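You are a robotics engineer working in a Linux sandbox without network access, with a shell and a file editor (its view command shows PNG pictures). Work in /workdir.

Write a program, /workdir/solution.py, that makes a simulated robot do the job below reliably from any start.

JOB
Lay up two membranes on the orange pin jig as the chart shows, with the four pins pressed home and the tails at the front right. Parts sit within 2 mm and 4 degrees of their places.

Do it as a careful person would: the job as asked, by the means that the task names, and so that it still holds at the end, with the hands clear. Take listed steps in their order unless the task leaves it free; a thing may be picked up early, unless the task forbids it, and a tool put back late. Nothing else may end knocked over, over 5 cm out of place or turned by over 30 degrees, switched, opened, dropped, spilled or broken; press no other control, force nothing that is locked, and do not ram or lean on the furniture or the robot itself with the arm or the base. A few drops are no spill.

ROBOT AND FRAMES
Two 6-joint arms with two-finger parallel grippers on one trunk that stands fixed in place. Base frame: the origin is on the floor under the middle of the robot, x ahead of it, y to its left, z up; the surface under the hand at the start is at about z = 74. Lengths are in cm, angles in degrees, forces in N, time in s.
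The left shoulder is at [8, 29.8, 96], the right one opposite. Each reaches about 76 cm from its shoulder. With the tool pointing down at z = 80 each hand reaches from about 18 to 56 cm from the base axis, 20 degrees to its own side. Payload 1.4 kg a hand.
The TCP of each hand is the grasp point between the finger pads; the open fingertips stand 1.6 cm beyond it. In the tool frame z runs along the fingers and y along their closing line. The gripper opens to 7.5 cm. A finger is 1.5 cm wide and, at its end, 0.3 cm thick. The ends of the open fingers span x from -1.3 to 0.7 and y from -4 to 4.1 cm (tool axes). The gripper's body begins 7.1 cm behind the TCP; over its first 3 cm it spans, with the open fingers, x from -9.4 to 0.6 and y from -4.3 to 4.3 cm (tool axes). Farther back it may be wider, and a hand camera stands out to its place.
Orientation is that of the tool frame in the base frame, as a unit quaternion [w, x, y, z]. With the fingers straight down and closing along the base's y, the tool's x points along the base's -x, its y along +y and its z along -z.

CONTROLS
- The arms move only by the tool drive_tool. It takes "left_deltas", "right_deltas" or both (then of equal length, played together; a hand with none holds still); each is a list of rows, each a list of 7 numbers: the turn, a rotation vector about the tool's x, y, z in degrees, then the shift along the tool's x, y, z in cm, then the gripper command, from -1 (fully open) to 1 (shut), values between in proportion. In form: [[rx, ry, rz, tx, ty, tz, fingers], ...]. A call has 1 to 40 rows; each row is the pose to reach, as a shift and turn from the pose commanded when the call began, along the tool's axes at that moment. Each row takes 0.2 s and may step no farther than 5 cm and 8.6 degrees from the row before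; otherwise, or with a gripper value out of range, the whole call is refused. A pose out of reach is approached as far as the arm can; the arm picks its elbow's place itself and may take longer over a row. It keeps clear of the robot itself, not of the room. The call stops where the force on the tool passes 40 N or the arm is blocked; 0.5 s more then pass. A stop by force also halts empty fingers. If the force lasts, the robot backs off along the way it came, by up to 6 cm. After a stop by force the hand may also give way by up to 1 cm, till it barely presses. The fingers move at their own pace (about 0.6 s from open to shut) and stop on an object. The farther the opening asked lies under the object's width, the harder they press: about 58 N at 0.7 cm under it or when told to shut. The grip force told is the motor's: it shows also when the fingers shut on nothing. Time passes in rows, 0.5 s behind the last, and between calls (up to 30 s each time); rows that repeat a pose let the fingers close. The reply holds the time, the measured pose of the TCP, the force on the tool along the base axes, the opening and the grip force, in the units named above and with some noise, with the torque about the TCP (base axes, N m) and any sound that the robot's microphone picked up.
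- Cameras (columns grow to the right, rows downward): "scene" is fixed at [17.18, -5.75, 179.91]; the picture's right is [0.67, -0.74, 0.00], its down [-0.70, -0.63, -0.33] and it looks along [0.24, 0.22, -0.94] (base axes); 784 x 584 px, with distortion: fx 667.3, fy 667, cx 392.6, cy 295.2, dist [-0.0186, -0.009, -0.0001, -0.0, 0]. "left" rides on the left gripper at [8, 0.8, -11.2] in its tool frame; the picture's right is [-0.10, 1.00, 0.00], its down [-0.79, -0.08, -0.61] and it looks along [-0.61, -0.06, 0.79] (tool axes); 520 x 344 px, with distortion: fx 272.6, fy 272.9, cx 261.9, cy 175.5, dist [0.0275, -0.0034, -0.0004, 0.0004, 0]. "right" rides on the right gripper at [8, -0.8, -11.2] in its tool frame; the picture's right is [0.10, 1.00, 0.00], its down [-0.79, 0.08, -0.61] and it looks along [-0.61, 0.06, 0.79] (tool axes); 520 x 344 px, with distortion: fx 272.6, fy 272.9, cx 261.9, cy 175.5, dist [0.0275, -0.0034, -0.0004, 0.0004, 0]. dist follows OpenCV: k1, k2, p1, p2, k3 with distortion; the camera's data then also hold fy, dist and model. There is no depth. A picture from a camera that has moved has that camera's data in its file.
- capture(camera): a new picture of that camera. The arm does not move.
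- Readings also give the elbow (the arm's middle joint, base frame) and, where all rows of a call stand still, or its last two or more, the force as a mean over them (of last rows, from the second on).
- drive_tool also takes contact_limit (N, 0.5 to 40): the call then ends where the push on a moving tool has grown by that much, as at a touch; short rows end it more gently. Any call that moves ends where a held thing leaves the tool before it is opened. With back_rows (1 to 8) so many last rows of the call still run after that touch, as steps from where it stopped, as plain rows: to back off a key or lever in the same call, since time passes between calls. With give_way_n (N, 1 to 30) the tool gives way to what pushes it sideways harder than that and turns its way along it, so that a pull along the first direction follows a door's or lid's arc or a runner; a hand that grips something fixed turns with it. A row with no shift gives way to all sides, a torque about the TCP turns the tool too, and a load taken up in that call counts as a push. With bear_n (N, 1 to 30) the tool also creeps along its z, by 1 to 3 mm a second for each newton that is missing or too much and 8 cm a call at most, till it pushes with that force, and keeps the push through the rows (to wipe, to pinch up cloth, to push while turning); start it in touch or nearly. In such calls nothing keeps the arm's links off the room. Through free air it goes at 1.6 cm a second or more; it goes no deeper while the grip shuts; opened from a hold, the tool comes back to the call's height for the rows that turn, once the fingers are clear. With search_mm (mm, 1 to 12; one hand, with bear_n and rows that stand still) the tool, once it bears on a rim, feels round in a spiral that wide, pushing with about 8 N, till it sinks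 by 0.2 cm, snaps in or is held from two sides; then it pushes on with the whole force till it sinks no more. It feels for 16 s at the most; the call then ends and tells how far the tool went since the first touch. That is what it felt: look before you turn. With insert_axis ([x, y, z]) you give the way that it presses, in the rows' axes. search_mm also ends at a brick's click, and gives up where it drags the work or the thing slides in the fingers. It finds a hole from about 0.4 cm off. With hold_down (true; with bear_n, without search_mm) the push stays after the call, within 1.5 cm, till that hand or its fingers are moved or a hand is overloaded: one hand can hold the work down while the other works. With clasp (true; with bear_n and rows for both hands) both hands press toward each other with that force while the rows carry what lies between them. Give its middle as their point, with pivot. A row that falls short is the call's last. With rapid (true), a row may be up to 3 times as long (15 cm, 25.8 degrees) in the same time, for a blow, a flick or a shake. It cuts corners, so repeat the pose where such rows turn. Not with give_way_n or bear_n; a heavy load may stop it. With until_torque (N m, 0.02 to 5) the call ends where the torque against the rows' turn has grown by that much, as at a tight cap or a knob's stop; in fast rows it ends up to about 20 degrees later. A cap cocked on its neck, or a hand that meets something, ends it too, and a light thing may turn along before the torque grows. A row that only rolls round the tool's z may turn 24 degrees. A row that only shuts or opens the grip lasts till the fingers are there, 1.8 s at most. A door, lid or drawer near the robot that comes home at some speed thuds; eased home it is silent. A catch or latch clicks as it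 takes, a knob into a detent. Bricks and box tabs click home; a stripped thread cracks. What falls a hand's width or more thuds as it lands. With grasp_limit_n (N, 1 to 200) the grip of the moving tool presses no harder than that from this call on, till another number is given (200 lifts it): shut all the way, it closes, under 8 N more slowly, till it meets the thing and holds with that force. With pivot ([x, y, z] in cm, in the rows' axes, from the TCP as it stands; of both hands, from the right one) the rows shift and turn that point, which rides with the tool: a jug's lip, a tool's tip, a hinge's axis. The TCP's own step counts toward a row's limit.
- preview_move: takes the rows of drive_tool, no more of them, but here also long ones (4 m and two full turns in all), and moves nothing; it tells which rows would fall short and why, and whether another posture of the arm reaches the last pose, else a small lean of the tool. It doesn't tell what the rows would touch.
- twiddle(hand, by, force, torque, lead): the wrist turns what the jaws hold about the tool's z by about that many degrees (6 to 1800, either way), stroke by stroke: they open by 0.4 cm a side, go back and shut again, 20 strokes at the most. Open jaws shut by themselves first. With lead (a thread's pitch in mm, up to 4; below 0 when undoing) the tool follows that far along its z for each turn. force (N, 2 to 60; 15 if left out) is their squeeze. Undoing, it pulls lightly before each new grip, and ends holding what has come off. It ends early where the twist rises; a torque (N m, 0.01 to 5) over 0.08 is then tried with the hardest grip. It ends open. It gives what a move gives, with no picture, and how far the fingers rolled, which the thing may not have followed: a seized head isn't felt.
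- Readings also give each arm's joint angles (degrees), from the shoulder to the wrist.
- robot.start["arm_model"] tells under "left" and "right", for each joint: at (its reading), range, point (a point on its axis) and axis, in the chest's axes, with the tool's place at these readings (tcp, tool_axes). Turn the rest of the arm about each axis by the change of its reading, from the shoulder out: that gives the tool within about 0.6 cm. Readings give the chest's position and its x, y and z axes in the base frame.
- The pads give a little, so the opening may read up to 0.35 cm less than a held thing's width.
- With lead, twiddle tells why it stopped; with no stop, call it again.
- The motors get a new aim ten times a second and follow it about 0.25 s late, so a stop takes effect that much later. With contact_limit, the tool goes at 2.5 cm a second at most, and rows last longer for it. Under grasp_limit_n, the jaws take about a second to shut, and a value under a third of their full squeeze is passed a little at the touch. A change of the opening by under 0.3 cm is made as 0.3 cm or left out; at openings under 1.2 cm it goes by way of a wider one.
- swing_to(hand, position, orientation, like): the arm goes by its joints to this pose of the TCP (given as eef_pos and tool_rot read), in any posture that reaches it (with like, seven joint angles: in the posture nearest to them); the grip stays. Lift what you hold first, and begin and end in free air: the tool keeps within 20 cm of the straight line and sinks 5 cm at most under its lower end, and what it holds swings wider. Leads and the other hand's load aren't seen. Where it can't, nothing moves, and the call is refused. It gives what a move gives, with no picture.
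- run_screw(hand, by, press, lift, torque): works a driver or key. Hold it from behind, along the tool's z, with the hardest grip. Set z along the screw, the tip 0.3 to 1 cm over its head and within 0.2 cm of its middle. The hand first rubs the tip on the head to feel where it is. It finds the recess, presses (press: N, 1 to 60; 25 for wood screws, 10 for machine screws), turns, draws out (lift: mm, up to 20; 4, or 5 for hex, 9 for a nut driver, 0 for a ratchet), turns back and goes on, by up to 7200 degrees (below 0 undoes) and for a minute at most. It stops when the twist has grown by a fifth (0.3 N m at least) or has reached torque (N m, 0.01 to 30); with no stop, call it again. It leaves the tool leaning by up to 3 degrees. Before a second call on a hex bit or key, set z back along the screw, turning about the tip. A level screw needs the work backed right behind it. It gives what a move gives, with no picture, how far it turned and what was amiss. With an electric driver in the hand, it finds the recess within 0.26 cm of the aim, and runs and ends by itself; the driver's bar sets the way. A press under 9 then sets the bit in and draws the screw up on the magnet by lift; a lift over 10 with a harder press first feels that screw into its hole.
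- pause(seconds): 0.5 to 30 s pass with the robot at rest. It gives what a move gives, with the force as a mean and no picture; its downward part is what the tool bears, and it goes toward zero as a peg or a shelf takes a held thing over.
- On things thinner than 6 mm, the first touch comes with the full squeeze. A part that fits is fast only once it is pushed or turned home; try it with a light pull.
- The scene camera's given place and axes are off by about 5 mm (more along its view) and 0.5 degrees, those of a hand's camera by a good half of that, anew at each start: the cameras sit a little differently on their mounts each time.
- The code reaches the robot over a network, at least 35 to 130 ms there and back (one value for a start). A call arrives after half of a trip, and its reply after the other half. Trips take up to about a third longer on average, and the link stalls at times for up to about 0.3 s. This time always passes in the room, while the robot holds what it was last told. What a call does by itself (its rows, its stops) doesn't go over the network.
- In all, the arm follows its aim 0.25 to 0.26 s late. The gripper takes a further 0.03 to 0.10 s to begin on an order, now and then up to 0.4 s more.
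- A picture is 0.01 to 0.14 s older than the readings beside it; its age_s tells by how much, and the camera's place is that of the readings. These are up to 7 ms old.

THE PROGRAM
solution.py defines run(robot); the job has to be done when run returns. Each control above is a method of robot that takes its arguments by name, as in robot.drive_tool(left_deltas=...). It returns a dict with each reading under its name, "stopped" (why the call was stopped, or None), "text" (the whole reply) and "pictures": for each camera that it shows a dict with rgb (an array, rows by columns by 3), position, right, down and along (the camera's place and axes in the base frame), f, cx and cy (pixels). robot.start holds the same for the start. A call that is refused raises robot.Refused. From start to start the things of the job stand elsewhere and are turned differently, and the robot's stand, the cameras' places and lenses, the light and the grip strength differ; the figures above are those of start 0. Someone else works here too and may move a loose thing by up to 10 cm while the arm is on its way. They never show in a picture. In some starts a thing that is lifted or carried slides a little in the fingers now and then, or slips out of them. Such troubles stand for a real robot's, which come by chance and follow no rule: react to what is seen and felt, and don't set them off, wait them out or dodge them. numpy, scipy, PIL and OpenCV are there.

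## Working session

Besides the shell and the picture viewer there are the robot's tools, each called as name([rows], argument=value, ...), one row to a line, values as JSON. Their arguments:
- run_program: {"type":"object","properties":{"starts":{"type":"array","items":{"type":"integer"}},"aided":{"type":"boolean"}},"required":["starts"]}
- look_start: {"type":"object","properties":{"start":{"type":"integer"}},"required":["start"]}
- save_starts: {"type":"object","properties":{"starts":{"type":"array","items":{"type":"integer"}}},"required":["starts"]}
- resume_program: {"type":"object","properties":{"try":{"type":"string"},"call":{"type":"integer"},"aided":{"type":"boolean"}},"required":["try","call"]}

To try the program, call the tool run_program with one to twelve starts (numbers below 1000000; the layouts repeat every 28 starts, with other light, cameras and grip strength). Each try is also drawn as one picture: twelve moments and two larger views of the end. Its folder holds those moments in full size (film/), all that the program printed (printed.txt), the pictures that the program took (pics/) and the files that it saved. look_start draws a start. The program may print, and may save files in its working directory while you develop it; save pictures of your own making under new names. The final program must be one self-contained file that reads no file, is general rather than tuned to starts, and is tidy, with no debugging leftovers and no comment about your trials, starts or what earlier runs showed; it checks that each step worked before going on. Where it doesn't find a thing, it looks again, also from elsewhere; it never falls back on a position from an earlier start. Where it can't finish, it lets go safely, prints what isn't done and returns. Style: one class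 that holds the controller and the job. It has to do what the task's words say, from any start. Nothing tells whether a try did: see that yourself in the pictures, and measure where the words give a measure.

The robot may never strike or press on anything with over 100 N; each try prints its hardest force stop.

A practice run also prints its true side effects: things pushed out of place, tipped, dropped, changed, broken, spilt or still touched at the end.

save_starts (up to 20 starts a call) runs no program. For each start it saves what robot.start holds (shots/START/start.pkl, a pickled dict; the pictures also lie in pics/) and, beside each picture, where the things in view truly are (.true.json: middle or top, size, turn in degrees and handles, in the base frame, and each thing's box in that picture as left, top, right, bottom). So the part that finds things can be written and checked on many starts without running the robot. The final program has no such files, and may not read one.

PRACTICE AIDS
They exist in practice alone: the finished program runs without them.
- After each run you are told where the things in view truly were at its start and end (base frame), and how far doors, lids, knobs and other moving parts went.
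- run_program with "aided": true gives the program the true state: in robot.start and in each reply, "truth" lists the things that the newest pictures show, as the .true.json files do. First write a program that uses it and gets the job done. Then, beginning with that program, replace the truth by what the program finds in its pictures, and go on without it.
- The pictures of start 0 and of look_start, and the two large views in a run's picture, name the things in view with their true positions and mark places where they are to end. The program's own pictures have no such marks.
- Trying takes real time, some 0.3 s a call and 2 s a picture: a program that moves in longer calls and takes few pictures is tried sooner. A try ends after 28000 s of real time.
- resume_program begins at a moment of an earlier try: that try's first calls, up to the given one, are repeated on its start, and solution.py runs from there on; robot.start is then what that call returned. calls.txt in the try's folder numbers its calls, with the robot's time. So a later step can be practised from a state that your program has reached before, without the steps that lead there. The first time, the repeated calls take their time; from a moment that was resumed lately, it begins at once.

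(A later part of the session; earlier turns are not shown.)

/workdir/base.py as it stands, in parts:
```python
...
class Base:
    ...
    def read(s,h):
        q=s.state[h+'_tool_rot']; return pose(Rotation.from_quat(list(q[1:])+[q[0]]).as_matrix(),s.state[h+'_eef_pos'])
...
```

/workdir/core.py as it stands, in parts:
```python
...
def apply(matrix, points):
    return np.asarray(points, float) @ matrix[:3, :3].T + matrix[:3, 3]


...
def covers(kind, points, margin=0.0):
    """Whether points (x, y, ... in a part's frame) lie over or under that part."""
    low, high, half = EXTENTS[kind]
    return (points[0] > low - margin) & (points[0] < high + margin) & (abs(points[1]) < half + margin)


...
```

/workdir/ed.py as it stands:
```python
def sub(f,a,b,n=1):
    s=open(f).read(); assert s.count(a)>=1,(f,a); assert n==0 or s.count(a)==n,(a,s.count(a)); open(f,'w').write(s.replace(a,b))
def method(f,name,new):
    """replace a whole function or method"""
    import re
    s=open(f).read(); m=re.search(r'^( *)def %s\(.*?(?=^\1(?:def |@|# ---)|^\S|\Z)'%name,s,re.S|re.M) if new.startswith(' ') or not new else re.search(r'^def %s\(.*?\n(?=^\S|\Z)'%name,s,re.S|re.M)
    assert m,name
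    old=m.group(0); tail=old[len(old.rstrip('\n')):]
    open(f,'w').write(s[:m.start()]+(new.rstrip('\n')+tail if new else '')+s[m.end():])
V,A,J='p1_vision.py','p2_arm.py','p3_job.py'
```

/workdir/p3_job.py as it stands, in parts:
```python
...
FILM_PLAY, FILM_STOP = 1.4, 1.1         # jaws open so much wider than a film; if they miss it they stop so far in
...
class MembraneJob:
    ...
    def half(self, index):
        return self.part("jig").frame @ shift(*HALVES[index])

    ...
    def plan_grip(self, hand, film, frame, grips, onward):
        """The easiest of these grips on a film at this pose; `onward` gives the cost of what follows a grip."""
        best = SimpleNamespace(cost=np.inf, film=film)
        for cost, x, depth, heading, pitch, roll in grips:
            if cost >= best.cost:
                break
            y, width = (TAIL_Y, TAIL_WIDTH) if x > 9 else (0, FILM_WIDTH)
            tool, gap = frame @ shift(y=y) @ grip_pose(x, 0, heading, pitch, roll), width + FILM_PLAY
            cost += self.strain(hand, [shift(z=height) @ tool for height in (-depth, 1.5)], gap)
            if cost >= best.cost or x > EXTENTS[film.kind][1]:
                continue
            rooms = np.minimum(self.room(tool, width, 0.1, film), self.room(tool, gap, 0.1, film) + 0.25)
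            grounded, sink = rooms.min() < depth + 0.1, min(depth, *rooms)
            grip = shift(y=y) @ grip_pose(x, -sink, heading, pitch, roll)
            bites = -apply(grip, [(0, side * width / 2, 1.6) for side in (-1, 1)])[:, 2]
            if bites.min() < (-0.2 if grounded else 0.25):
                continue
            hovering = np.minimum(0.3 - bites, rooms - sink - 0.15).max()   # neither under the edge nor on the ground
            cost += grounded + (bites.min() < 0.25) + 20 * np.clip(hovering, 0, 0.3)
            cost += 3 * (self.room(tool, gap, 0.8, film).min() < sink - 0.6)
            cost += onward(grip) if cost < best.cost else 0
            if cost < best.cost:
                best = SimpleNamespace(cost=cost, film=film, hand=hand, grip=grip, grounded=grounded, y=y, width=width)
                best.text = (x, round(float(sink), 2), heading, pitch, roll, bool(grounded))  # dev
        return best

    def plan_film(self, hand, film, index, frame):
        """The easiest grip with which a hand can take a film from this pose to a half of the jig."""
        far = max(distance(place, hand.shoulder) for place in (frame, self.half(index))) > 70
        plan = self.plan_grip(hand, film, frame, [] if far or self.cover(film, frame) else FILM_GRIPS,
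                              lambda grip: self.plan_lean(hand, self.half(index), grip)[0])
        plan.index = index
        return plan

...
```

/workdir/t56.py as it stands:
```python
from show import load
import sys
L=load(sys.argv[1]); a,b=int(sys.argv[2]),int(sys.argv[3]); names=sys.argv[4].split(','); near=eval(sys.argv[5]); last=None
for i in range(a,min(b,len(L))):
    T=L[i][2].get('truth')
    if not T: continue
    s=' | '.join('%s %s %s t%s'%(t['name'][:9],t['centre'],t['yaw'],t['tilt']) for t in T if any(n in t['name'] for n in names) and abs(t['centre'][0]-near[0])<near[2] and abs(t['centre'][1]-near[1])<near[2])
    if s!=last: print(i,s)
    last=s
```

```bash
cd /workdir && grep -n "slipped\|empty\|film plan\|slide\|dropped\|laid\|failed\|pull\|ease\|haul" runs/052_start24/out.txt | cut -c1-140 | head -90; python3 t56.py 52_24 120 562 "green,jig" "(47,0,25)" | cut -c1-260 | awk 'NR%3==1' | head -40
```

```text
81:110 film plan green left 1 (0, 0.85, 180, 0, 0, False) False 0.3
91:127 dropped green [50.05  8.73 77.69]
92:128 slipped green 0.0 [50.2   8.79 78.43]
94:131 laid green fit 0.95 [ 0.   -0.06 -0.05] 1.72 None 
95:131 film plan green right 0 (0, 0.85, 180, 20, 0, False) False 2.0
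110:151 dropped green [42.11  9.18 76.83]
111:152 slipped green 0.0 [41.98  8.83 77.07]
113:155 laid green fit 0.95 [ 0.11 -0.09 -0.  ] 1.77 None 
114:155 film plan white left 1 (0, 0.85, 0, 0, 0, False) False 0.3
120:168 dropped white [50.46 14.78 80.16]
121:169 slipped white 0.0 [50.38 14.84 80.63]
124:172 film plan white left 1 (-2.5, 0.27, 180, 0, -5, True) True 4.3
132:180 empty grip 4.79
137:186 film plan white left 1 (0, -0.02, 180, 0, 0, True) True 2.6
145:194 empty grip 4.64
150:201 slide [-6.99  0.31] 1.1191799777158082 3.613505898545603 2
162:212 pull [-2.81  0.19 -1.  ] 7.6
163:212 film plan white left 1 (-5, 0.02, 0, 0, 0, True) True 2.7
173:226 measure failed left jig (np.float64(0.36363636363636365), np.int64(32))
187:240 laid white fit 0.39 [ 0.24 -0.4   0.17] inf None []
189:242 laid white fit 0.40 [ 0.27 -0.02  0.2 ] inf None []
191:244 laid white fit 0.44 [ 0.27 -0.57  0.14] inf None []
194:246 film plan white left 1 (-5, 0.09, 0, 10, -5, True) True 6.3
202:254 empty grip 4.54
206:261 laid white fit 0.56 [0.32 0.04 0.2 ] inf None []
208:263 laid white fit 0.50 [0.27 0.17 0.2 ] inf None []
210:265 laid white fit 0.51 [ 0.24 -0.6   0.06] inf None []
213:267 film plan white left 1 (0, 0.85, 0, 20, 0, False) True 2.0
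353:372 measure failed left jig (np.float64(0.4357142857142857), np.int64(183))
361:382 slipped white 4.46 [53.27  1.92 77.32]
363:385 laid white fit 0.32 [0.4  0.11 0.75] inf None []
365:387 laid white fit 0.34 [ 0.54 -0.33  0.87] inf None []
367:389 laid white fit 0.30 [0.6  0.01 1.04] inf None []
370:391 film plan white left 1 (-5, 0.08, 0, 10, -5, True) True 6.3
375:397 measure failed left jig (np.float64(0.5271739130434783), np.int64(194))
378:399 empty grip 4.43
382:406 laid white fit 0.29 [ 0.21 -0.45  0.25] inf None []
384:408 laid white fit 0.34 [ 0.32 -0.49  0.14] inf None []
386:410 laid white fit 0.34 [ 0.17 -0.24 -0.05] inf None []
389:412 film plan white left 1 (0, -0.17, 0, 20, 0, True) True 3.4
420:442 laid white fit 0.94 [ 0.07 -0.11 -0.06] inf None 
421:442 film plan white right 0 (0, 0.85, 180, 0, 0, False) False 0.0
427:455 dropped white [ 40.44 -12.91  79.89]
428:456 slipped white 0.0 [ 40.43 -12.91  80.58]
431:459 film plan white right 0 (-2.5, 0.85, 180, 0, 0, False) True 0.8
453:482 laid white fit 0.95 [ 0.09 -0.04  0.02] inf None 
454:482 film plan clear left 1 (0, 0.85, 0, 20, 0, False) True 2.1
461:495 dropped clear [47.71 11.68 79.69]
462:496 slipped clear 0.0 [47.47 12.35 80.21]
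465:499 film plan clear left 1 (-5, 0.31, 0, 10, 0, True) True 3.7
487:524 laid clear fit 0.77 [ 0.17 -0.13  0.14] 1.63 None 
488:524 film plan clear right 0 (0, 0.85, 180, 0, 0, False) False 0.0
494:537 dropped clear [ 46.54 -16.13  79.95]
495:538 slipped clear 0.0 [ 46.48 -16.29  80.48]
498:541 film plan clear right 0 (2.5, 0.85, 180, 0, 0, False) True 0.8
516:562 laid clear fit 0.75 [ 0.2  -0.19  0.22] 1.59 None 
120 pin jig [45.8, 7.0, 74.6] -90.0 t0
127 pin jig [45.8, 7.0, 74.6] -90.0 t0 | green key [50.0, 6.3, 75.2] -90.0 t0
146 pin jig [45.8, 7.0, 74.6] -90.0 t0 | green key [50.0, 6.3, 75.2] -90.0 t0 | green key [41.8, 6.1, 78.1] -90.0 t0
151 pin jig [45.8, 7.0, 74.6] -90.0 t0 | green key [50.0, 6.3, 75.2] -90.0 t0 | green key [41.6, 6.2, 75.2] -90.0 t0
210 pin jig [45.5, 6.9, 74.6] -89.0 t0 | green key [49.7, 6.3, 75.2] -89.0 t0 | green key [41.3, 6.1, 75.2] -89.0 t0
223 pin jig [44.9, 6.9, 75.0] -87.0 t2 | green key [49.1, 6.4, 75.7] -87.0 t2 | green key [40.8, 6.0, 75.7] -87.0 t2
227 pin jig [47.4, 1.0, 77.2] -90.0 t12 | green key [51.6, 0.1, 77.7] -90.0 t12 | green key [43.3, 0.2, 77.7] -90.0 t12
254 pin jig [49.2, -0.6, 74.6] -58.0 t0 | green key [53.1, 1.0, 75.2] -58.0 t0 | green key [46.0, -3.5, 75.2] -57.0 t0
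277 pin jig [49.2, -0.6, 74.6] -58.0 t0 | green key [53.1, 1.0, 78.4] -58.0 t2 | green key [46.1, -3.5, 75.2] -57.0 t0
282 pin jig [49.2, -0.6, 74.6] -58.0 t0 | green key [52.1, 2.5, 76.5] -55.0 t6 | green key [46.1, -3.5, 75.2] -57.0 t0
288 pin jig [49.2, -0.6, 74.6] -58.0 t0 | green key [52.2, 2.3, 77.3] -58.0 t6 | green key [46.1, -3.5, 75.2] -57.0 t0
294 pin jig [49.2, -0.6, 74.6] -58.0 t0 | green key [52.4, 2.3, 78.7] -58.0 t4 | green key [46.1, -3.5, 75.2] -57.0 t0
300 pin jig [49.2, -0.6, 74.6] -58.0 t0 | green key [52.5, 2.3, 76.9] -58.0 t2 | green key [46.1, -3.5, 75.2] -57.0 t0
306 pin jig [49.2, -0.6, 74.6] -58.0 t0 | green key [52.5, 2.4, 77.2] -58.0 t0 | green key [46.1, -3.5, 75.2] -57.0 t0
312 pin jig [49.2, -0.6, 74.6] -58.0 t0 | green key [52.3, 2.3, 77.2] -58.0 t0 | green key [46.1, -3.5, 75.2] -57.0 t0
318 pin jig [49.2, -0.6, 74.6] -58.0 t0 | green key [52.5, 2.3, 78.2] -58.0 t1 | green key [46.1, -3.5, 75.2] -57.0 t0
323 pin jig [49.2, -0.6, 74.6] -58.0 t0 | green key [52.5, 2.3, 79.3] -57.0 t1 | green key [46.1, -3.5, 75.2] -57.0 t0
326 pin jig [49.2, -0.6, 74.6] -58.0 t0 | green key [52.2, 2.2, 79.2] -58.0 t3 | green key [46.1, -3.5, 75.2] -57.0 t0
330 pin jig [49.2, -0.6, 74.6] -58.0 t0 | green key [52.3, 2.5, 77.0] -58.0 t2 | green key [46.1, -3.5, 75.2] -57.0 t0
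336 pin jig [49.2, -0.6, 74.6] -58.0 t0 | green key [52.4, 2.3, 77.1] -59.0 t2 | green key [46.1, -3.5, 75.2] -57.0 t0
341 pin jig [49.2, -0.6, 74.6] -58.0 t0 | green key [52.3, 2.3, 78.7] -58.0 t3 | green key [46.1, -3.5, 75.2] -57.0 t0
346 pin jig [49.2, -0.6, 74.6] -58.0 t0 | green key [52.6, 1.7, 77.7] -57.0 t2 | green key [46.1, -3.5, 75.2] -57.0 t0
352 pin jig [49.2, -0.6, 74.6] -58.0 t0 | green key [52.6, 2.3, 77.3] -54.0 t6 | green key [46.1, -3.5, 75.2] -57.0 t0
358 pin jig [49.2, -0.6, 74.6] -58.0 t0 | green key [51.9, 2.5, 78.1] -54.0 t2 | green key [46.1, -3.5, 75.2] -57.0 t0
364 pin jig [49.2, -0.6, 74.6] -58.0 t0 | green key [52.5, 2.2, 77.1] -53.0 t2 | green key [46.1, -3.5, 75.2] -57.0 t0
368 pin jig [49.2, -0.6, 74.6] -58.0 t0 | green key [44.7, 2.7, 89.3] -30.0 t45 | green key [46.1, -3.5, 75.2] -57.0 t0
373 pin jig [49.2, -0.6, 74.6] -58.0 t0 | green key [52.0, 1.6, 79.7] -54.0 t3 | green key [46.1, -3.5, 75.2] -57.0 t0
377 pin jig [49.2, -0.6, 74.6] -58.0 t0 | green key [52.9, 1.2, 82.9] -60.0 t29 | green key [46.1, -3.5, 75.2] -57.0 t0
382 pin jig [49.2, -0.6, 74.6] -58.0 t0 | green key [52.9, 1.0, 76.6] -59.0 t30 | green key [46.1, -3.5, 75.2] -57.0 t0
401 pin jig [49.2, -0.6, 74.6] -58.0 t0 | green key [51.9, 0.5, 75.2] -66.0 t0 | green key [46.1, -3.5, 75.2] -58.0 t0
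423 pin jig [49.3, -0.6, 74.6] -58.0 t0 | green key [51.9, 0.6, 75.2] -66.0 t0 | green key [46.1, -3.4, 75.2] -58.0 t0
```

```bash
cd /workdir && sed -n 1,290p p1_vision.py
```

```text
"""Lay up two keypad membranes on the pin jig.

Lengths are in cm and angles in degrees.  Poses are 4 x 4 matrices.  A part's own frame lies in
its top face: x along it toward the tails, y toward the pin holes, z up.
"""
import itertools
from types import SimpleNamespace

import cv2
import numpy as np
from numpy.linalg import inv, norm
from scipy import fft
from scipy.spatial.transform import Rotation

TABLE_Z = 74.0
PLATE_Z = 75.2                          # top of the jig and of the pin block
REST_Z, TROUGH_Z = 76.05, 74.5          # a film on a rib of its rest, and between two ribs
JIG_YAW, JIG_RADIUS = -90.0, 15.7       # tails to the right; the circle that the jig sweeps as it turns
HALVES = ((-1.2, -4.2), (-1.2, 4.2))    # middles of the two lay-ups on the jig
HOLES = ((-7.9, 1.3), (7.9, 1.3))       # pin holes of a film
KEYS = [(1.9 * i, 1.7 * j) for i in range(-3, 4) for j in (-1, 0, 1)]      # its dots or windows
PATCHES = ((9.6, 12, -2.5, -0.5), (-10.1, -9.3, 0.6, 1.8), (-10.1, -9.3, -2.2, -1),
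           (-4.6, -3.4, -3.8, -3.1))    # dark marks on each half: x from, to, y from, to
SOCKETS = (-5.1, -1.7, 1.7, 5.1)        # pin places along the block
LAYERS = ("green", "white", "clear")
PINS = ("pin", "fallen")                # loose pins: standing, lying
PIN_DEPTH = 1.0                         # of a pin in the block, or home in its bush
FILM_WIDTH, TAIL_WIDTH, TAIL_Y = 5.6, 1.8, -1.5
GRIP_WIDTHS = {"pin": [0.8], "block": [4.0], **dict.fromkeys(LAYERS, [FILM_WIDTH, TAIL_WIDTH])}
EXTENTS = {"jig": (-13, 13, 8.8), "block": (-7, 7, 2), "rest": (-9, 9, 11.8), "pin": (-0.4, 0.4, 0.4),
           "green": (-9, 12.8, 2.8), "white": (-9, 9, 2.8), "clear": (-9, 12.8, 2.8)}   # least x, most x, half width
SOLIDS = {"jig": [(-13, 13, -8.8, 8.8, 0)], "block": [(-7, 7, -2, 2, 0)],      # boxes: x from, to, y from, to, top
          "pin": [(-0.4, 0.4, -0.4, 0.4, 3)], "fallen": [(-1.5, 1.5, -0.4, 0.4, 0.8)],
          "rest": [(-7.5, 7.5, -11.5, 11.5, -1.55)] + [(-6.7, 6.7, y - 1.5, y + 1.5, -0.05) for y in (-9, 0, 9)],
          "white": [(-9, 9, -2.8, 2.8, 0)],
          **dict.fromkeys(("green", "clear"), [(-9, 9, -2.8, 2.8, 0), (9, 12.8, -2.4, -0.6, 0)])}
SEATED_PIN = (-0.4, 0.4, -0.4, 0.4, 2)
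RIB_PITCH = 9.0                         # of the films on a rest
OPEN = 7.5
FINGER = np.array([(0.5, 0.87, -1.6), (0.5, 0.25, 1.6), (0.5, 0, 1.6), (-0.72, 0, 1.6), (-3.19, 0, -1.8)])


# ---------------------------------------------------------------- poses

def pose(rotation=None, position=(0, 0, 0)):
    matrix = np.eye(4)
    if rotation is not None:
        matrix[:3, :3] = rotation
    matrix[:3, 3] = position
    return matrix


def shift(x=0.0, y=0.0, z=0.0):
    return pose(None, (x, y, z))


def turn(x=0.0, y=0.0, z=0.0):
    """The pose turned by this rotation vector."""
    return pose(cv2.Rodrigues(np.radians([x, y, z]))[0])


def level(x, y, z, yaw):
    return shift(x, y, z) @ turn(z=yaw)


def rotation_vector(matrix):
    return Rotation.from_matrix(matrix[:3, :3]).as_rotvec(degrees=True)


def yaw_of(matrix):
    return float(np.degrees(np.arctan2(matrix[1, 0], matrix[0, 0])))


def tilt_of(matrix):
    return float(np.degrees(np.arccos(np.clip(matrix[2, 2], -1, 1))))


def wrap(angle):
    return (angle + 180) % 360 - 180


def apply(matrix, points):
    return np.asarray(points, float) @ matrix[:3, :3].T + matrix[:3, 3]


def upright(matrix):
    """The nearest proper rotation."""
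    left, _, right = np.linalg.svd(matrix)
    return left @ right


def footprint(kind, margin=0.0):
    """The corners of a part."""
    low, high, half = np.array(EXTENTS[kind]) + (-margin, margin, margin)
    return np.array([(low, -half, 0), (high, -half, 0), (high, half, 0), (low, half, 0)])


def covers(kind, points, margin=0.0):
    """Whether points (x, y, ... in a part's frame) lie over or under that part."""
    low, high, half = EXTENTS[kind]
    return (points[0] > low - margin) & (points[0] < high + margin) & (abs(points[1]) < half + margin)


def distance(first, second):
    """How far apart two poses are, seen from above."""
    return float(norm(first[:2, 3] - second[:2, 3]))


def flattened(frame, height=None):
    return level(*frame[:2, 3], frame[2, 3] if height is None else height, yaw_of(frame))


def laid_pose(kind, index):
    """Where a film belongs on a half, in the jig's frame."""
    return shift(*HALVES[index], 0.08 * (LAYERS.index(kind) + 1))


def holes_off(frame):
    """How far the holes of a film at this pose, in the frame of its place, lie beside and above their bushes."""
    holes = np.c_[HOLES, (0, 0)]
    miss = apply(frame, holes) - holes
    return SimpleNamespace(aside=norm(miss[:, :2], axis=1).max(), lower=miss[:, 2].min(), upper=miss[:, 2].max())


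def pushed_jig(frame, spot, way):
    """Where the jig comes to lie when a spot of it is pushed along `way`."""
    step = way / 4
    for _ in range(4):
        sideways = frame[:2, :2] @ (-spot[1, 3], spot[0, 3])
        spin = sideways @ step / ((0.9 * JIG_RADIUS) ** 2 + sideways @ sideways)
        frame = shift(*(step - spin * sideways)) @ frame @ turn(z=np.degrees(spin))
    return frame


# ---------------------------------------------------------------- edge models of the parts
# A model is a table of edge points: x, y, z, the level normal toward the brighter side, and a group.

OUTLINE, DOTS, MARKS, LAID = 0, 1, 2, 3


def circle_edges(x, y, radius, bright, group, count=6):
    angle = (np.arange(count) + 0.5) * 2 * np.pi / count
    out = np.c_[np.cos(angle), np.sin(angle)]
    return np.c_[[x, y] + radius * out, np.zeros(count), -out if bright else out, np.full(count, group)]


def line_edges(start, end, group, step=0.6):
    """An edge that has its brighter side on the left."""
    start, end = np.array(start, float), np.array(end, float)
    length = norm(end - start)
    count = max(2, round(length / step))
    along = (end - start) / length
    points = start + np.outer((np.arange(count) + 0.5) / count, end - start)
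    return np.c_[points, np.tile([0, -along[1], along[0], group], (count, 1))]


def box_edges(x0, x1, y0, y1, bright, group, step=0.6):
    corners = [(x0, y0), (x1, y0), (x1, y1), (x0, y1)][::1 if bright else -1]
    return np.vstack([line_edges(corners[i - 1], corners[i], group, step) for i in range(4)])


def dot_edges(x, y, radius, bright):
    return np.vstack([circle_edges(x + along, y + across, radius, bright, DOTS) for along, across in KEYS])


def film_model(kind):
    sides = [((-8.7, -2.8), (8.3, -2.8)), ((8.7, 2.8), (-8.7, 2.8)), ((-9, 2.5), (-9, -2.5))]
    if kind == "white":
        sides += [((9, -2.3), (9, 2.5))]
    else:
        sides += [((9, -0.4), (9, 2.5)), ((9.2, -2.4), (12.7, -2.4)), ((12.7, -0.6), (9.2, -0.6)),
                  ((12.8, -2.3), (12.8, -0.7))]
    parts = [line_edges(a, b, OUTLINE) for a, b in sides]
    parts += [dot_edges(0, 0, 0.4, False) if kind == "white" else dot_edges(0, 0, 0.27, True)]
    parts += [circle_edges(x, y, 0.6, False, MARKS, 16) for x, y in HOLES]
    return np.vstack(parts)


def jig_model():
    parts = [line_edges((-12.5, -8.8), (12.5, -8.8), OUTLINE), line_edges((12.5, 8.8), (-12.5, 8.8), OUTLINE)]
    for low, high in ((-8.4, -4.4), (-1.3, 4.0), (7.1, 8.4)):
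        parts += [line_edges((13, low), (13, high), OUTLINE, 0.4), line_edges((-13, high), (-13, low), OUTLINE, 0.4)]
    for x, y in HALVES:
        parts += [dot_edges(x, y, 0.23, False)]
        parts += [box_edges(x + x0, x + x1, y + y0, y + y1, False, MARKS, 0.35) for x0, x1, y0, y1 in PATCHES]
    return np.vstack(parts)


def block_models(eye):
    """The block as seen from `eye`: each side that faces it may show best at its top or at its foot."""
    def toward(edges):
        return ((eye[:2] - edges[:, :2]) * edges[:, 3:5]).sum(1) / norm(eye[:2] - edges[:, :2], axis=1)

    top, rims = MODELS["block"], np.vstack([circle_edges(x, 0, 0.45, False, DOTS, 16) for x in SOCKETS])
    end, side = ((toward(top) < 0) & (abs(top[:, axis]) > 0.5) for axis in (3, 4))
    return [np.vstack([top + np.outer(low, (0, 0, TABLE_Z - PLATE_Z, 0, 0, 0)), rims[toward(rims) > 0.3]])
            for low in (0 * end, end, side, end | side)]


def laid_edges(kind, index):
    """The outline and dots of a film that is laid on a half of the jig."""
    model = MODELS[kind][(MODELS[kind][:, 5] != MARKS) & (MODELS[kind][:, 0] < 9.1)]
    return np.c_[apply(laid_pose(kind, index), model[:, :3]), model[:, 3:5], np.full(len(model), LAID)]


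MODELS = {"jig": jig_model(), "block": box_edges(-7, 7, -2, 2, True, OUTLINE, 0.35),
          **{kind: film_model(kind) for kind in LAYERS}}


# ---------------------------------------------------------------- pictures

BRIGHTNESS = np.float32([0.2, 0.7, 0.1])
TINTED = 1.13       # the least ratio of two colours in a film's tail


def make_view(picture):
    """A picture with its lens, its camera's pose as read, and its colour gradients."""
    rgb = np.asarray(picture["rgb"])[..., :3].astype(np.float32)
    smooth = cv2.GaussianBlur(rgb, (0, 0), 0.7)
    grey = smooth @ BRIGHTNESS
    scale = 1 / (8 * (cv2.GaussianBlur(grey, (0, 0), 3)[..., None] + 25))
    axes = np.array([picture["right"], picture["down"], picture["along"]], float).T
    dist = np.zeros(5) if picture.get("dist") is None else np.array(picture["dist"], float)
    return SimpleNamespace(
        rgb=rgb, grey=grey, pose=pose(upright(axes), picture["position"]), dist=dist,
        focal=np.array([picture["f"], picture.get("fy", picture["f"])]),
        centre=np.array([picture["cx"], picture["cy"]]), hidden=np.zeros(grey.shape, np.uint8),
        gradients=(cv2.Sobel(smooth, -1, 1, 0) * scale, cv2.Sobel(smooth, -1, 0, 1) * scale))


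def project(view, points):
    """Pixels of points that are given in the camera's frame."""
    depth = np.maximum(points[..., 2], 0.1)
    x, y = np.clip(points[..., 0] / depth, -1.8, 1.8), np.clip(points[..., 1] / depth, -1.8, 1.8)
    k1, k2, p1, p2, _ = view.dist
    r2 = x * x + y * y
    gain = 1 + r2 * (k1 + k2 * r2)
    bent = np.stack([x * gain + 2 * p1 * x * y + p2 * (r2 + 2 * x * x),
                     y * gain + 2 * p2 * x * y + p1 * (r2 + 2 * y * y)], -1)
    return bent * view.focal + view.centre


def rays(view, pixels):
    """Directions in the camera's frame, with z = 1."""
    lens = np.array([[view.focal[0], 0, view.centre[0]], [0, view.focal[1], view.centre[1]], [0, 0, 1]])
    flat = cv2.undistortPoints(np.asarray(pixels, float).reshape(-1, 1, 2), lens, view.dist)[:, 0]
    return np.c_[flat, np.ones(len(flat))]


def sample(image, pixels):
    pixels = np.asarray(pixels, np.float32)
    grid = pixels if pixels.ndim == 3 else pixels[None]
    values = cv2.remap(image, grid[..., 0], grid[..., 1], cv2.INTER_LINEAR, borderMode=cv2.BORDER_REPLICATE)
    return values if pixels.ndim == 3 else values[0]


def in_sight(view, pixels, margin=2):
    rows, columns = view.grey.shape
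    inside = ((pixels >= margin) & (pixels <= (columns - 1 - margin, rows - 1 - margin))).all(-1)
    return inside & (sample(view.hidden, pixels) == 0)


def hide(view, frame, points, margin=3):
    """Mark the outline of these points (of a frame given in the camera's) as hidden."""
    hull = cv2.convexHull(np.round(project(view, apply(frame, points))).astype(np.int32))
    cv2.fillConvexPoly(view.hidden, hull, 255)
    cv2.polylines(view.hidden, [hull], True, 255, 2 * margin + 1)


def hide_fingers(view, tool, width):
    for side in (-1, 1):
        for piece in (((0.5, 0, 1.6), (0.5, 0.25, 1.6), (-0.6, 0, 1.6), (0.5, 0.85, -1.6), (-9.4, 0, -7.1)),
                      ((0.5, 0, -1.6), (0.5, 0.85, -1.6), (0.5, 2.4, -5), (0.5, 2.7, -6.3), (0.5, 2.4, -9),
                       (-9.4, 0, -7.1))):
            hide(view, tool, [(x, side * (width / 2 + y), z) for x, y, z in piece])
    hide(view, tool, [(0.5, y, z) for y in (-4.5, 4.5) for z in (-6.3, -9.5)])


def hide_edges(view, frame, kind):
    """Mark the outline of a part as hidden, and the windows and holes of a white film."""
    cv2.polylines(view.hidden, [np.round(project(view, apply(frame, footprint(kind)))).astype(np.int32)], True, 255, 4)
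    for spots, radius in ((KEYS, 0.5), (HOLES, 0.7)) if kind == "white" else ():
        for x, y in spots:
            hide(view, frame, circle_edges(x, y, radius, False, MARKS, 12)[:, :3], 0)


def plane_pixels(view, plane, half, density):
    """Pixels of a square grid in a plane (given in the camera's frame)."""
    xs, ys = (np.arange(-round(h * density), round(h * density) + 1) / density for h in half)
    x, y = np.meshgrid(xs, ys)
```

```bash
cd /workdir && sed -n 290,534p p1_vision.py; cat p2_arm.py
```

```text
    x, y = np.meshgrid(xs, ys)
    return project(view, apply(plane, np.dstack([x, y, 0 * x])))


def colours_at(view, frame, points):
    """The colours at those of the points that can be seen."""
    pixels = project(view, apply(frame, points))
    return sample(view.rgb, pixels)[in_sight(view, pixels)] + 5


def edge_matches(view, points, across, reach, signed):
    """For each edge point: its pixel, its normal, and how far along that the picture's edge lies."""
    pixels = project(view, points)
    steps = project(view, points + 0.05 * across[0]) - pixels
    tangent = project(view, points + 0.05 * across[1]) - pixels
    normal = tangent[:, ::-1] * (1, -1) / (norm(tangent, axis=1)[:, None] + 1e-9)
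    per_cm = (steps * normal).sum(1) / 0.05
    normal *= np.sign(per_cm)[:, None]
    span = np.maximum(reach * abs(per_cm), 2.0)
    places = np.linspace(-1, 1, 25)
    line = pixels[:, None] + (span[:, None] * places)[..., None] * normal[:, None]
    right, down = (sample(gradient, line) for gradient in view.gradients)
    change = right * normal[:, :1, None] + down * normal[:, 1:, None]
    rise = np.sqrt((change ** 2).mean(-1)) * np.where(signed[:, None], np.sign(change @ BRIGHTNESS), 1)
    middle, steepest = rise[:, 1:-1], np.sqrt((right ** 2 + down ** 2).mean(-1))[:, 1:-1]
    peak = (middle >= rise[:, :-2]) & (middle > rise[:, 2:]) & (middle > 0.7 * steepest)
    merit = peak * np.sqrt(np.maximum(middle, 0)) * np.exp(-places[1:-1] ** 2)
    best, rows = merit.argmax(1), np.arange(len(points))
    before, at, after = rise[rows, best], rise[rows, best + 1], rise[rows, best + 2]
    fine = (after - before) / np.maximum(2 * (2 * at - before - after), 1e-9)
    offset = (places[best + 1] + np.clip(fine, -0.5, 0.5) * (places[1] - places[0])) * span
    strength = np.where(peak[rows, best], at, 0)
    return pixels, normal, offset, strength, span


def track(view, frame, model, doubt=(1.5, 1.5, 5, 1, 1, 0.5), signed=True):
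    """Fit a model's pose (in the camera's frame) to the edges near it.

    `doubt` tells how far the given pose may be off: three turns, then three shifts.  Unless
    `signed`, either side of an outline or dot may be the brighter one."""
    points, outward, groups = model[:, :3], np.c_[model[:, 3:5], np.zeros(len(model))], model[:, 5]
    sideways = np.cross([0, 0, 1], outward)
    stiffness = np.diag(1 / np.r_[np.radians(doubt[:3]), doubt[3:]] ** 2)
    signed = (groups == MARKS) | (signed & (groups != LAID))
    moved = np.zeros(6)
    for reach in (0.6, 0.4, 0.25, 0.15, 0.15):
        across = (outward @ frame[:3, :3].T, sideways @ frame[:3, :3].T)
        pixels, normal, offset, strength, span = edge_matches(view, apply(frame, points), across, reach, signed)
        seen = in_sight(view, pixels)
        found = seen & (strength > 0.008)
        if found.sum() < 10:
            return None
        inside = apply(frame, points[found])
        pull = normal[found] * view.focal / inside[:, 2:]
        slope = np.c_[pull, -(pull * inside[:, :2]).sum(1) / inside[:, 2]] @ frame[:3, :3]
        jacobian = np.c_[np.cross(points[found], slope), slope]
        trust = np.clip(strength[found] / 0.03, 0, 1) / 0.5 ** 2
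        step, weight = np.zeros(6), trust
        for softness in (0.8, 0.4, 0.25, 0.18):
            miss = offset[found] - jacobian @ step
            weight = trust / (1 + (miss / (softness * span[found])) ** 2) ** 2
            information = jacobian.T @ (weight[:, None] * jacobian)
            step = np.linalg.solve(information + stiffness, jacobian.T @ (weight * offset[found]) - stiffness @ moved)
        moved += step
        frame = frame @ pose(cv2.Rodrigues(step[:3])[0], step[3:])
    hit = found & (abs(offset) < 1.0)
    share = [hit[groups == group].sum() / max(1, seen[groups == group].sum()) for group in (OUTLINE, DOTS, MARKS, LAID)]
    worth = np.where(groups == MARKS, 2, 1)
    return SimpleNamespace(frame=frame, hit=hit, seen=seen, share=share, fit=hit.sum() / seen.sum(), shown=seen.mean(),
                           score=float(worth @ (2.3 * hit - 1.3 * seen)))


def best_fit(fits):
    return max(filter(None, fits), key=lambda fit: fit.score, default=None)


def search(view, planes, kind, model, radius, yaws, signed, count=8, density=4):
    """The best few rough poses of a part in these planes, within `radius` (x, y) of their origins."""
    power = 1 if signed else 2          # as complex numbers, opposite gradients have the same square
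    half = np.array(radius, float) + norm(model[:, :2], axis=1).max() + 1
    middle = np.round(half * density).astype(int)
    shape = [fft.next_fast_len(2 * n + 1) for n in middle[::-1]]
    low = middle - np.round(np.array(radius) * density).astype(int)
    window = (slice(low[1], 2 * middle[1] - low[1] + 1), slice(low[0], 2 * middle[0] - low[0] + 1))
    waves = np.add.outer(fft.fftfreq(shape[0]) ** 2, fft.fftfreq(shape[1]) ** 2)
    blur = np.exp(-2 * (np.pi * 0.7) ** 2 * waves).astype(np.float32) / len(model)
    templates = []
    for spin in np.exp(1j * np.radians(yaws)):
        places = (model[:, 0] + 1j * model[:, 1]) * spin * density
        template = np.zeros(shape, np.complex64)
        np.add.at(template, (np.round(places.imag).astype(int), np.round(places.real).astype(int)),
                  ((model[:, 3] + 1j * model[:, 4]) * spin) ** power)
        templates.append(blur * np.conj(fft.fft2(template)))
    results = []
    for plane in planes:
        pixels = plane_pixels(view, plane, middle / density, 2 * density)
        grey = cv2.GaussianBlur(np.log(sample(view.grey, pixels) + 25), (0, 0), 1.2)[::2, ::2]
        field = (cv2.Sobel(grey, -1, 1, 0) + 1j * cv2.Sobel(grey, -1, 0, 1)) / 8
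        field = field ** power / (abs(field) ** power + (0.03 / power) ** power) * in_sight(view, pixels[::2, ::2])
        spectrum = fft.fft2(field.astype(np.complex64), shape)
        scores = np.array([fft.ifft2(spectrum * template).real[window] for template in templates])
        for _ in range(2 * count):
            index, row, column = np.unravel_index(scores.argmax(), scores.shape)
            frame = plane @ level(*((low + (column, row) - middle) / density), 0, yaws[index])
            alike, gap = abs(wrap(np.array(yaws) - yaws[index])) < 15, density
            if kind_fits(view, frame, kind):
                results.append((float(scores[index, row, column]), frame))
            else:
                alike, gap = slice(None), 3 * density
            scores[alike, max(0, row - gap):row + gap + 1, max(0, column - gap):column + gap + 1] = -1
    return [frame for _, frame in sorted(results, key=lambda result: -result[0])[:count + len(planes) // 3]]


def kind_fits(view, frame, kind):
    """Whether the colour of a fitted part is that of its kind; glare may whiten much of it."""
    if kind == "block":
        points = [(x, y, 0) for x in np.linspace(-6.4, 6.4, 9) for y in (-1.5, 1.5)]
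    elif kind == "jig":
        points = [(x, y, 0) for x in np.linspace(-12, 12, 13) for y in (-8.3, 0, 8)]
    else:
        points = [(x, y, 0) for x in np.arange(-6.65, 7, 1.9) for y in (-2.45, -0.85, 0.85, 2.45)]
    red, green, blue = colours_at(view, frame, points).T
    if len(red) < 4:
        return False
    if kind == "jig":
        return np.percentile(red / np.maximum(green, blue), 70) > 1.25
    if kind == "block":
        return np.median(green / red) < 1.3 and np.median(red / blue) < 1.35 and np.median(green) > 80
    return (np.percentile(green ** 2 / (red * blue), 70) > 1.45) == (kind == "green")


def tail_tint(view, frame, kind):
    """How green the tail, or how blue the tab, of a film at this pose is; not a number where it can't be seen."""
    if kind == "white":
        return np.inf
    along = (11.7, 12.1, 12.5) if kind == "clear" else (9.5, 10.5, 11.5)
    red, green, blue = colours_at(view, frame, [(x, y, 0) for x in along for y in (-2.2, -1.8, -1.3, -0.8)]).T
    return np.percentile(blue / green if kind == "clear" else green / red, 70) if len(red) > 6 else np.nan


def find(view, kind, near, radius, yaws, model, spread=0, steady=False, signed=True):
    """The best fit of a part within `radius` of a pose (base frame), or None.

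    With a `spread`, planes that are tilted by so many degrees, and higher and lower ones, are tried too.
    `steady` tells that the pose stems from a picture taken close by, and deserves more trust.
    Unless `signed`, edges count whichever side is the brighter; then only a fit that scores well will do."""
    expected = inv(view.pose) @ near
    planes = [expected @ shift(z=1.4 * up) @ turn(spread * x, spread * y)
              for x, y, up in itertools.product((0, -1, 1) if spread else (0,), repeat=3)]
    lean, height = (spread, 1.5) if spread else (1.5, 0.3 if steady else 0.6)
    doubt, fits = (lean, lean, 8, 2, 2, height), []
    for frame in search(view, planes, kind, model, radius, yaws, signed) + [expected]:
        for edges in block_models(inv(frame)[:3, 3]) if kind == "block" else [model]:
            fit = track(view, frame, edges, doubt, signed)
            fit = track(view, fit.frame, edges, doubt, signed) if fit and fit.fit > 0.3 else None
            if fit and kind_fits(view, fit.frame, kind):
                moved = inv(expected) @ fit.frame
                aside = norm(moved[:2, 3])
                fit.score -= (tilt_of(moved) / lean) ** 2 + (moved[2, 3] / height) ** 2 + 8 * (moved[0, 0] < 0)
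                fit.score -= 4 * min(aside, 3) + 14 * steady * min(aside / 0.45, 1) ** 2
                if tilt_of(moved) < 8 + 2 * spread and tilt_of(view.pose @ fit.frame) < 33 and (signed or fit.score > 40):
                    fits.append(fit)
    return best_fit(fits)


def find_fingers(view, width):
    """The tool's pose in the camera's frame, as the open fingers' outlines show it; or None."""
    tips, edges = apply(view.tool, (0, 0, 1.6)), []
    for side in (-1, 1):
        corners = apply(view.tool, FINGER * (1, side, 1) + (0, side * width / 2, 0))
        for start, end, count in zip(corners, corners[1:], (12, 3, 6, 10)):
            along = end[:2] / end[2] - start[:2] / start[2]
            across = np.r_[side * along[::-1] * (1, -1) / norm(along), OUTLINE]
            points = start - tips + np.outer((np.arange(count) + 0.5) / count, end - start)
            edges.append(np.c_[points, np.tile(across, (count, 1))])
    fits = [track(view, shift(*tips) @ shift(x, y), np.vstack(edges), (0.3, 0.3, 0.5, 0.5, 0.5, 0.6), signed=False)
            for x in (0, -0.35, 0.35) for y in (0, -0.25, 0.25)]
    fit = best_fit(fits)
    return shift(*(fit.frame[:3, 3] - tips)) @ view.tool if fit and fit.fit > 0.7 else None


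def unlike_ground(view):
    """For each pixel, from 0 to 1, how unlike the green table or orange jig around it is; thin lines don't count."""
    red, green, blue = np.moveaxis(np.log(cv2.GaussianBlur(view.rgb, (0, 0), 0.5) + 10), 2, 0)

    def rise(values, ground, usual):
        weight = np.float32(ground & (view.hidden == 0))
        total, count = (cv2.GaussianBlur(image, (0, 0), 16) for image in (weight * (values - usual), weight))
        return values - usual - total / (count + 0.001)

    jig, table = red - green > 0.4, red - green < -0.1
    unlike_table = np.maximum(rise(red, table, 4.0) / 0.7, rise(red - green, table, -0.4) / 0.18)
    unlike_jig = np.minimum(rise(blue - red, jig, -1.1) / 0.23, 2.5 + 5 * rise(green, jig, 4.0))
    unlike = np.clip(np.minimum(unlike_jig, unlike_table), 0, 1)
    return cv2.morphologyEx(unlike, cv2.MORPH_OPEN, cv2.getStructuringElement(cv2.MORPH_ELLIPSE, (5, 5)))


def pin_scores(view, inner, outer, middles, axis):
    """How well pins at these middles, pointing along `axis`, fill the map `inner` and spare the map `outer`."""
    ray = middles - view.pose[:3, 3]
    ray /= norm(ray, axis=1)[:, None]
    side = np.cross(axis, ray)
    side /= norm(side, axis=1)[:, None] + 1e-9
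    onward = np.cross(ray, side)
    heels = middles - 1.5 * axis - 0.4 * abs(ray @ axis)[:, None] * onward

    def mean(image, start, places):
        along, across, beyond = np.array(places).T[..., None, None]
        pixels = project(view, apply(inv(view.pose), start + along * axis + across * side + beyond * onward))
        return np.where(in_sight(view, pixels), sample(image, pixels), 0.3).mean(0)

    body = mean(inner, middles, [(along, across, 0) for along in (-1.4, -0.8, -0.1, 0.6) for across in (-0.3, 0, 0.3)]
                + [(1, 0, 0), (1.2, 0, 0), (1.4, 0, 0)])
    flanks = [mean(outer, middles, [(along, 0.58 * sign, 0) for along in (-1.4, -0.7, 0, 0.7)] + [(1.4, 0.4 * sign, 0)])
              for sign in (-1, 1)]
    ends = mean(outer, heels, [(0, 0, -0.15), (0, 0, -0.35)]) + mean(outer, middles, [(1.5, 0, 0.2), (1.5, 0, 0.4)])
    return body - 0.6 * np.maximum(*flanks) - 0.25 * ends


def find_pins(view, spots, clutter):
    """The likeliest standing pin and fallen pin on a grid of spots: for each, how well it shows and its pose.

    A pin's frame lies on the ground under its middle; a fallen pin points along x.  `clutter` masks
    marks in the picture that are not to count against a pin beside them."""
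    unlike = unlike_ground(view)
    inner, outer = (np.where(clutter, np.minimum(unlike, most), unlike) for most in (0.7, 0.2))
    fine = np.array(list(itertools.product(np.arange(-6, 7) / 20, np.arange(-6, 7) / 20, (0,))))

    def best(spots, yaws, height):
        axes = [turn(z=yaw)[:3, 0] for yaw in yaws] if len(yaws) > 1 else [np.array([0, 0, 1])]
        scores = np.array([pin_scores(view, inner, outer, spots + (0, 0, height), axis) for axis in axes])
        which, where = np.unravel_index(scores.argmax(), scores.shape)
        return scores.max(), level(*spots[where], yaws[which])

    found = {}
    for kind, height, yaws, turns in (("pin", 1.5, [0], [0]),
                                      ("fallen", 0.4, range(0, 360, 12), np.r_[-8:9:2, 172:189:2])):
        pixels = project(view, apply(inv(view.pose), spots + (0, 0, 1.4 * height)))
        values = (sample(inner, pixels) * in_sight(view, pixels)).ravel()
        likely = np.argsort(-values)[:np.clip((values > 0.4).sum(), 1, 8000)]
        rough = best(spots.reshape(-1, 3)[likely], yaws, height)[1]
        found[kind] = best(rough[:3, 3] + fine, yaw_of(rough) + np.array(turns), height)
    score, frame = found["pin"]     # its foot mirrors the ground, so that it seems a little farther off than it is
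    found["pin"] = score, shift(*(0.2 * (view.pose - frame)[:2, 3] / distance(view.pose, frame))) @ frame
    return found


# ---------------------------------------------------------------- the arms

DOWN = turn(y=180)      # fingers straight down, the camera toward -x


def arm_geometry(model, chest):
    """Link lengths and joint ranges of one arm, from its model."""
    used = [0, 1, 3, 4, 5, 6]
    base, shoulder, elbow, wrist, _, roll = np.array(model["point"], float)[used]
    axes, reading = np.array(model["axis"], float)[used], np.array(model["at"], float)[used]
    tool = pose(upright(np.array(model["tool_axes"], float).T), model["tcp"])
    side = np.array(model["point"], float)[5]
    centre = roll + axes[5] * ((side - roll) @ axes[5])
    upper, fore = elbow - shoulder, wrist - elbow
    bend = np.degrees(np.arccos(upper @ fore / norm(upper) / norm(fore)))
    return SimpleNamespace(
        base=np.r_[base[:2], shoulder[2]] + chest, sign=np.sign(axes[0][2]), shoulder=norm((shoulder - base)[:2]),
        upper=norm(upper), fore=norm(fore), kink=reading[2] - bend, drop=norm(centre - wrist),
        centre=apply(inv(tool), centre), ranges=np.array(model["range"], float)[used])


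def wrist_pose(heading, pitch, sideways, roll):
    return turn(z=heading) @ turn(y=-pitch) @ turn(x=sideways) @ DOWN @ turn(z=roll)


def wrist_angles(arm, tool):
    """The angles that `wrist_pose` takes for this tool pose."""
    centre = apply(tool, arm.centre) - arm.base
    heading = np.degrees(np.arctan2(centre[1], centre[0]))
    local = turn(z=-heading) @ tool
    pitch, sideways = np.degrees([np.arctan2(local[0, 2], -local[2, 2]), np.arcsin(np.clip(local[1, 2], -1, 1))])
    return np.array([heading, pitch, sideways, yaw_of(wrist_pose(0, pitch, sideways, 0).T @ local)])


def joints_for(arm, tool):
    """Joint angles for a tool pose, and the slack to the nearest limit: degrees, or 3.5 a cm of reach."""
    centre = apply(tool, arm.centre) - arm.base
    heading, pitch, sideways, roll = wrist_angles(arm, tool)
    pitch = np.radians(pitch)
    out = norm(centre[:2]) - arm.shoulder - arm.drop * np.sin(pitch)
    up = centre[2] + arm.drop * np.cos(pitch)
    cosine = (out ** 2 + up ** 2 - arm.upper ** 2 - arm.fore ** 2) / (2 * arm.upper * arm.fore)
    bend = np.arccos(np.clip(cosine, -1, 1))
    lean = np.degrees(np.arctan2(out, up) - np.arctan2(arm.fore * np.sin(bend), arm.upper + arm.fore * np.cos(bend)))
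    elbow = np.degrees(bend) + arm.kink
    angles = np.array([arm.sign * heading, lean, elbow, 180 - lean - elbow - np.degrees(pitch),
                       90 - arm.sign * sideways, arm.sign * roll])
    stretch = 3.5 * (arm.upper + arm.fore - 0.2 - np.hypot(out, up))
    return angles, min(stretch, (angles - arm.ranges[:, 0]).min(), (arm.ranges[:, 1] - angles).min())


def poses_between(arm, start, end, step):
    """Tool poses along a straight line, turning the way that the wrist allows."""
    first, last = wrist_angles(arm, start), wrist_angles(arm, end)
    swing = abs(last - first) @ (0, 1, 1, 0) + abs((last - first) @ (1, 0, 0, -1))
    count = max(1, int(np.ceil(max(norm(end[:3, 3] - start[:3, 3]) / step, swing / 7))))
    return [pose(wrist_pose(*(first + share * (last - first)))[:3, :3], (start + share * (end - start))[:3, 3])
            for share in np.arange(1, count + 1) / count]


def bearing(arm, frame):
    """The direction from the shoulder to a pose, measured in that pose's frame."""
    out = frame[:2, 3] - arm.base[:2]
    return np.degrees(np.arctan2(out[1], out[0])) - yaw_of(frame)


def grip_pose(x, z, heading, pitch=0.0, roll=0.0):
    """A tool pose whose fingertips stand at (x, 0, z) of a part.

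    The camera looks along `heading`; a positive `pitch` points the fingers that way too, and
    `roll` leans the tool about the part's x."""
    return shift(x, 0, z) @ turn(x=roll) @ turn(z=heading) @ turn(y=-pitch) @ DOWN @ shift(z=-1.6)


def dip(tool):
    """How far the fingertips reach under z = 0, at the opening that holds a film."""
    return -apply(tool, [(x, y, 1.6) for x in (-0.7, 0.5) for y in (-3, 3)])[:, 2].min()


def digging(tool, way):
    """How far the fingers point along the level direction `way`; pushed so, they tend to dig into the table."""
    return max(0.0, tool[:2, 2] @ way / norm(way))


def finger_points(width):
    """Points all over the lower ends of both fingers."""
    sections = ((1.6, 0.72, 0.25), (0.8, 1.3, 0.4), (-0.6, 2.3, 0.7))       # z, how far back, how thick
    return np.array([(x, side * (width / 2 + y), z) for z, back, thick in sections
                     for x in (0.5, -back / 3, -back) for y in (0, thick) for side in (-1, 1)])


def body_points():
    """Points along the edges that come lowest when a hand with a narrow opening leans far over."""
    edges = ((-4, 1.8, -1), (-6, 2.2, -2.4), (-8, 3, -3.9), (-9.4, 4.3, -4.9), (8, 2.5, -9), (10.4, 2.5, -10.5))
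    return np.array([(x, y, z) for x, half, z in edges for y in np.linspace(-half, half, 5)])


def hand_points(width):
    """The outermost points of a hand: fingertips, finger slides and camera."""
    half = width / 2
    return np.array([(x, side * y, z) for side in (-1, 1) for x, y, z in (
        (0, half + 0.3, 1.6), (0.5, half + 2.7, -6.3), (-9.4, max(half + 2.7, 4.3), -7.1), (10.4, 2.5, -10.5))])
```

```bash
cd /workdir && cat > t70.py <<'E'
import glob,re,collections
st=collections.defaultdict(collections.Counter)
for f in sorted(glob.glob('runs/0[45]*/out.txt')):
    L=open(f).read().split('\n'); cur=None
    for l in L:
        m=re.match(r'(\d+) film plan (\w+) (\w+) (\d) \(([-\d.]+), ([-\d.]+), (\d+), ([-\d]+), ([-\d]+), (\w+)\) (\w+)',l)
        if m:
            if cur: st[cur]['other']+=1
            cur=None
            if m[10]=='True': cur=('thin' if float(m[6])<0.2 else 'deep', abs(float(m[5])))
        elif cur:
            k='dropped' if ' dropped ' in l else 'slip' if ' slipped ' in l else 'empty' if 'empty grip' in l else 'laid' if (' laid ' in l and '[]' not in l) else None
            if k: st[cur][k]+=1; cur=None
for k in sorted(st): print(k,dict(st[k]))
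E
python3 t70.py
```

```text
('deep', 0.0) {'empty': 1, 'laid': 16, 'dropped': 1}
('deep', 2.5) {'laid': 4, 'slip': 1, 'empty': 1}
('deep', 5.0) {'other': 14, 'laid': 6, 'empty': 3}
('thin', 0.0) {'laid': 12, 'empty': 11, 'slip': 3, 'other': 1}
('thin', 2.5) {'other': 1, 'empty': 6, 'slip': 5, 'laid': 2}
('thin', 5.0) {'other': 2, 'laid': 3, 'empty': 7, 'slip': 6}
```

```bash
cd /workdir && cat > e1.py <<'E'
from ed import *
sub(J, '''            cost += grounded + (bites.min() < 0.25) + 20 * np.clip(hovering, 0, 0.3)
''', '''            cost += grounded + 20 * np.clip(hovering, 0, 0.3)
            if bites.min() < 0.25:          # a film that is pinched by the very tips has to be balanced
                cost += 1 + abs(x) + 6 * self.snags(tool, width)
''')
sub(J, '''    def plan_film(self, hand, film, index, frame):''', '''    def snags(self, tool, width):
        """Whether a fingertip that shuts on a film of this width runs into the edge of a laid one."""
        tips = [(0, side * gap / 2, 1.6) for gap in (width + FILM_PLAY + 0.4, width - 0.4) for side in (-1, 1)]
        over = [covers("white", apply(inv(self.half(index)) @ tool, tips).T) for index in np.flatnonzero(self.laid)]
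        return any((shut & ~wide).any() for wide, shut in np.reshape(over, (-1, 2, 2)))

    def plan_film(self, hand, film, index, frame):''')
E
python3 e1.py && sh mks.sh LAYERS 11 2 22 && python3 -c "import solution" && cat mks.sh && cat devwrap.py
```

```text
# sh mks.sh KINDS SEED LO HI
cd /workdir; sh mk.sh; sed "s/@KINDS@/$1/; s/@SEED@/$2/; s/@LO@/$3/; s/@HI@/$4/" stress.py >> solution.py; python3 -c "import solution"


# ---- development wrapper
import sys, pickle, time
np.set_printoptions(precision=2, suppress=True, linewidth=200)
class Logged:
    def __init__(s,robot): s.robot=robot; s.start=robot.start; s.Refused=robot.Refused; s.log=[('start',{},robot.start)]; s.notes=[]
    def __getattr__(s,name):
        f=getattr(s.robot,name)
        def call(**k):
            r=f(**k); s.log.append((name,k,r))
            x=[l[:170] for l in r['text'].split('\n') if not l.startswith(('left_','right_','chest','t:','left j','right j','taken','stops so far','head pan'))]
            if x: print('   #',len(s.log)-1,name,x)
            return r
        return call
def _note(self,*a):
    print(len(self.robot.log)-1,*a,flush=True)
    self.robot.notes.append((len(self.robot.log)-1,a[0],[(h.error.copy(),h.load and (h.load.kind,h.load.frame.copy())) for h in self.hands],[(p.kind,p.frame.copy()) for p in getattr(self,'parts',[])],list(self.laid),[getattr(h,'mount',None) for h in self.hands]))
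MembraneJob.note=_note
def run(robot):
    out=sys.stdout; sys.stdout=open('out.txt','w'); R=Logged(robot); t=time.process_time()
    try:
        MembraneJob(R).run(); R.capture(camera='scene')
    finally:
        print('cpu %.0f'%(time.process_time()-t)); sys.stdout.flush()
        for n,k,r in R.log:
            for p in r.get('pictures',{}).values(): p['rgb']=cv2.imencode('.png',np.ascontiguousarray(p['rgb']))[1]
        pickle.dump((R.log,R.notes),open('log2.pkl','wb'))
        out.write(''.join(l for l in open('out.txt') if l.startswith(('Not ','Done','The '))))
```

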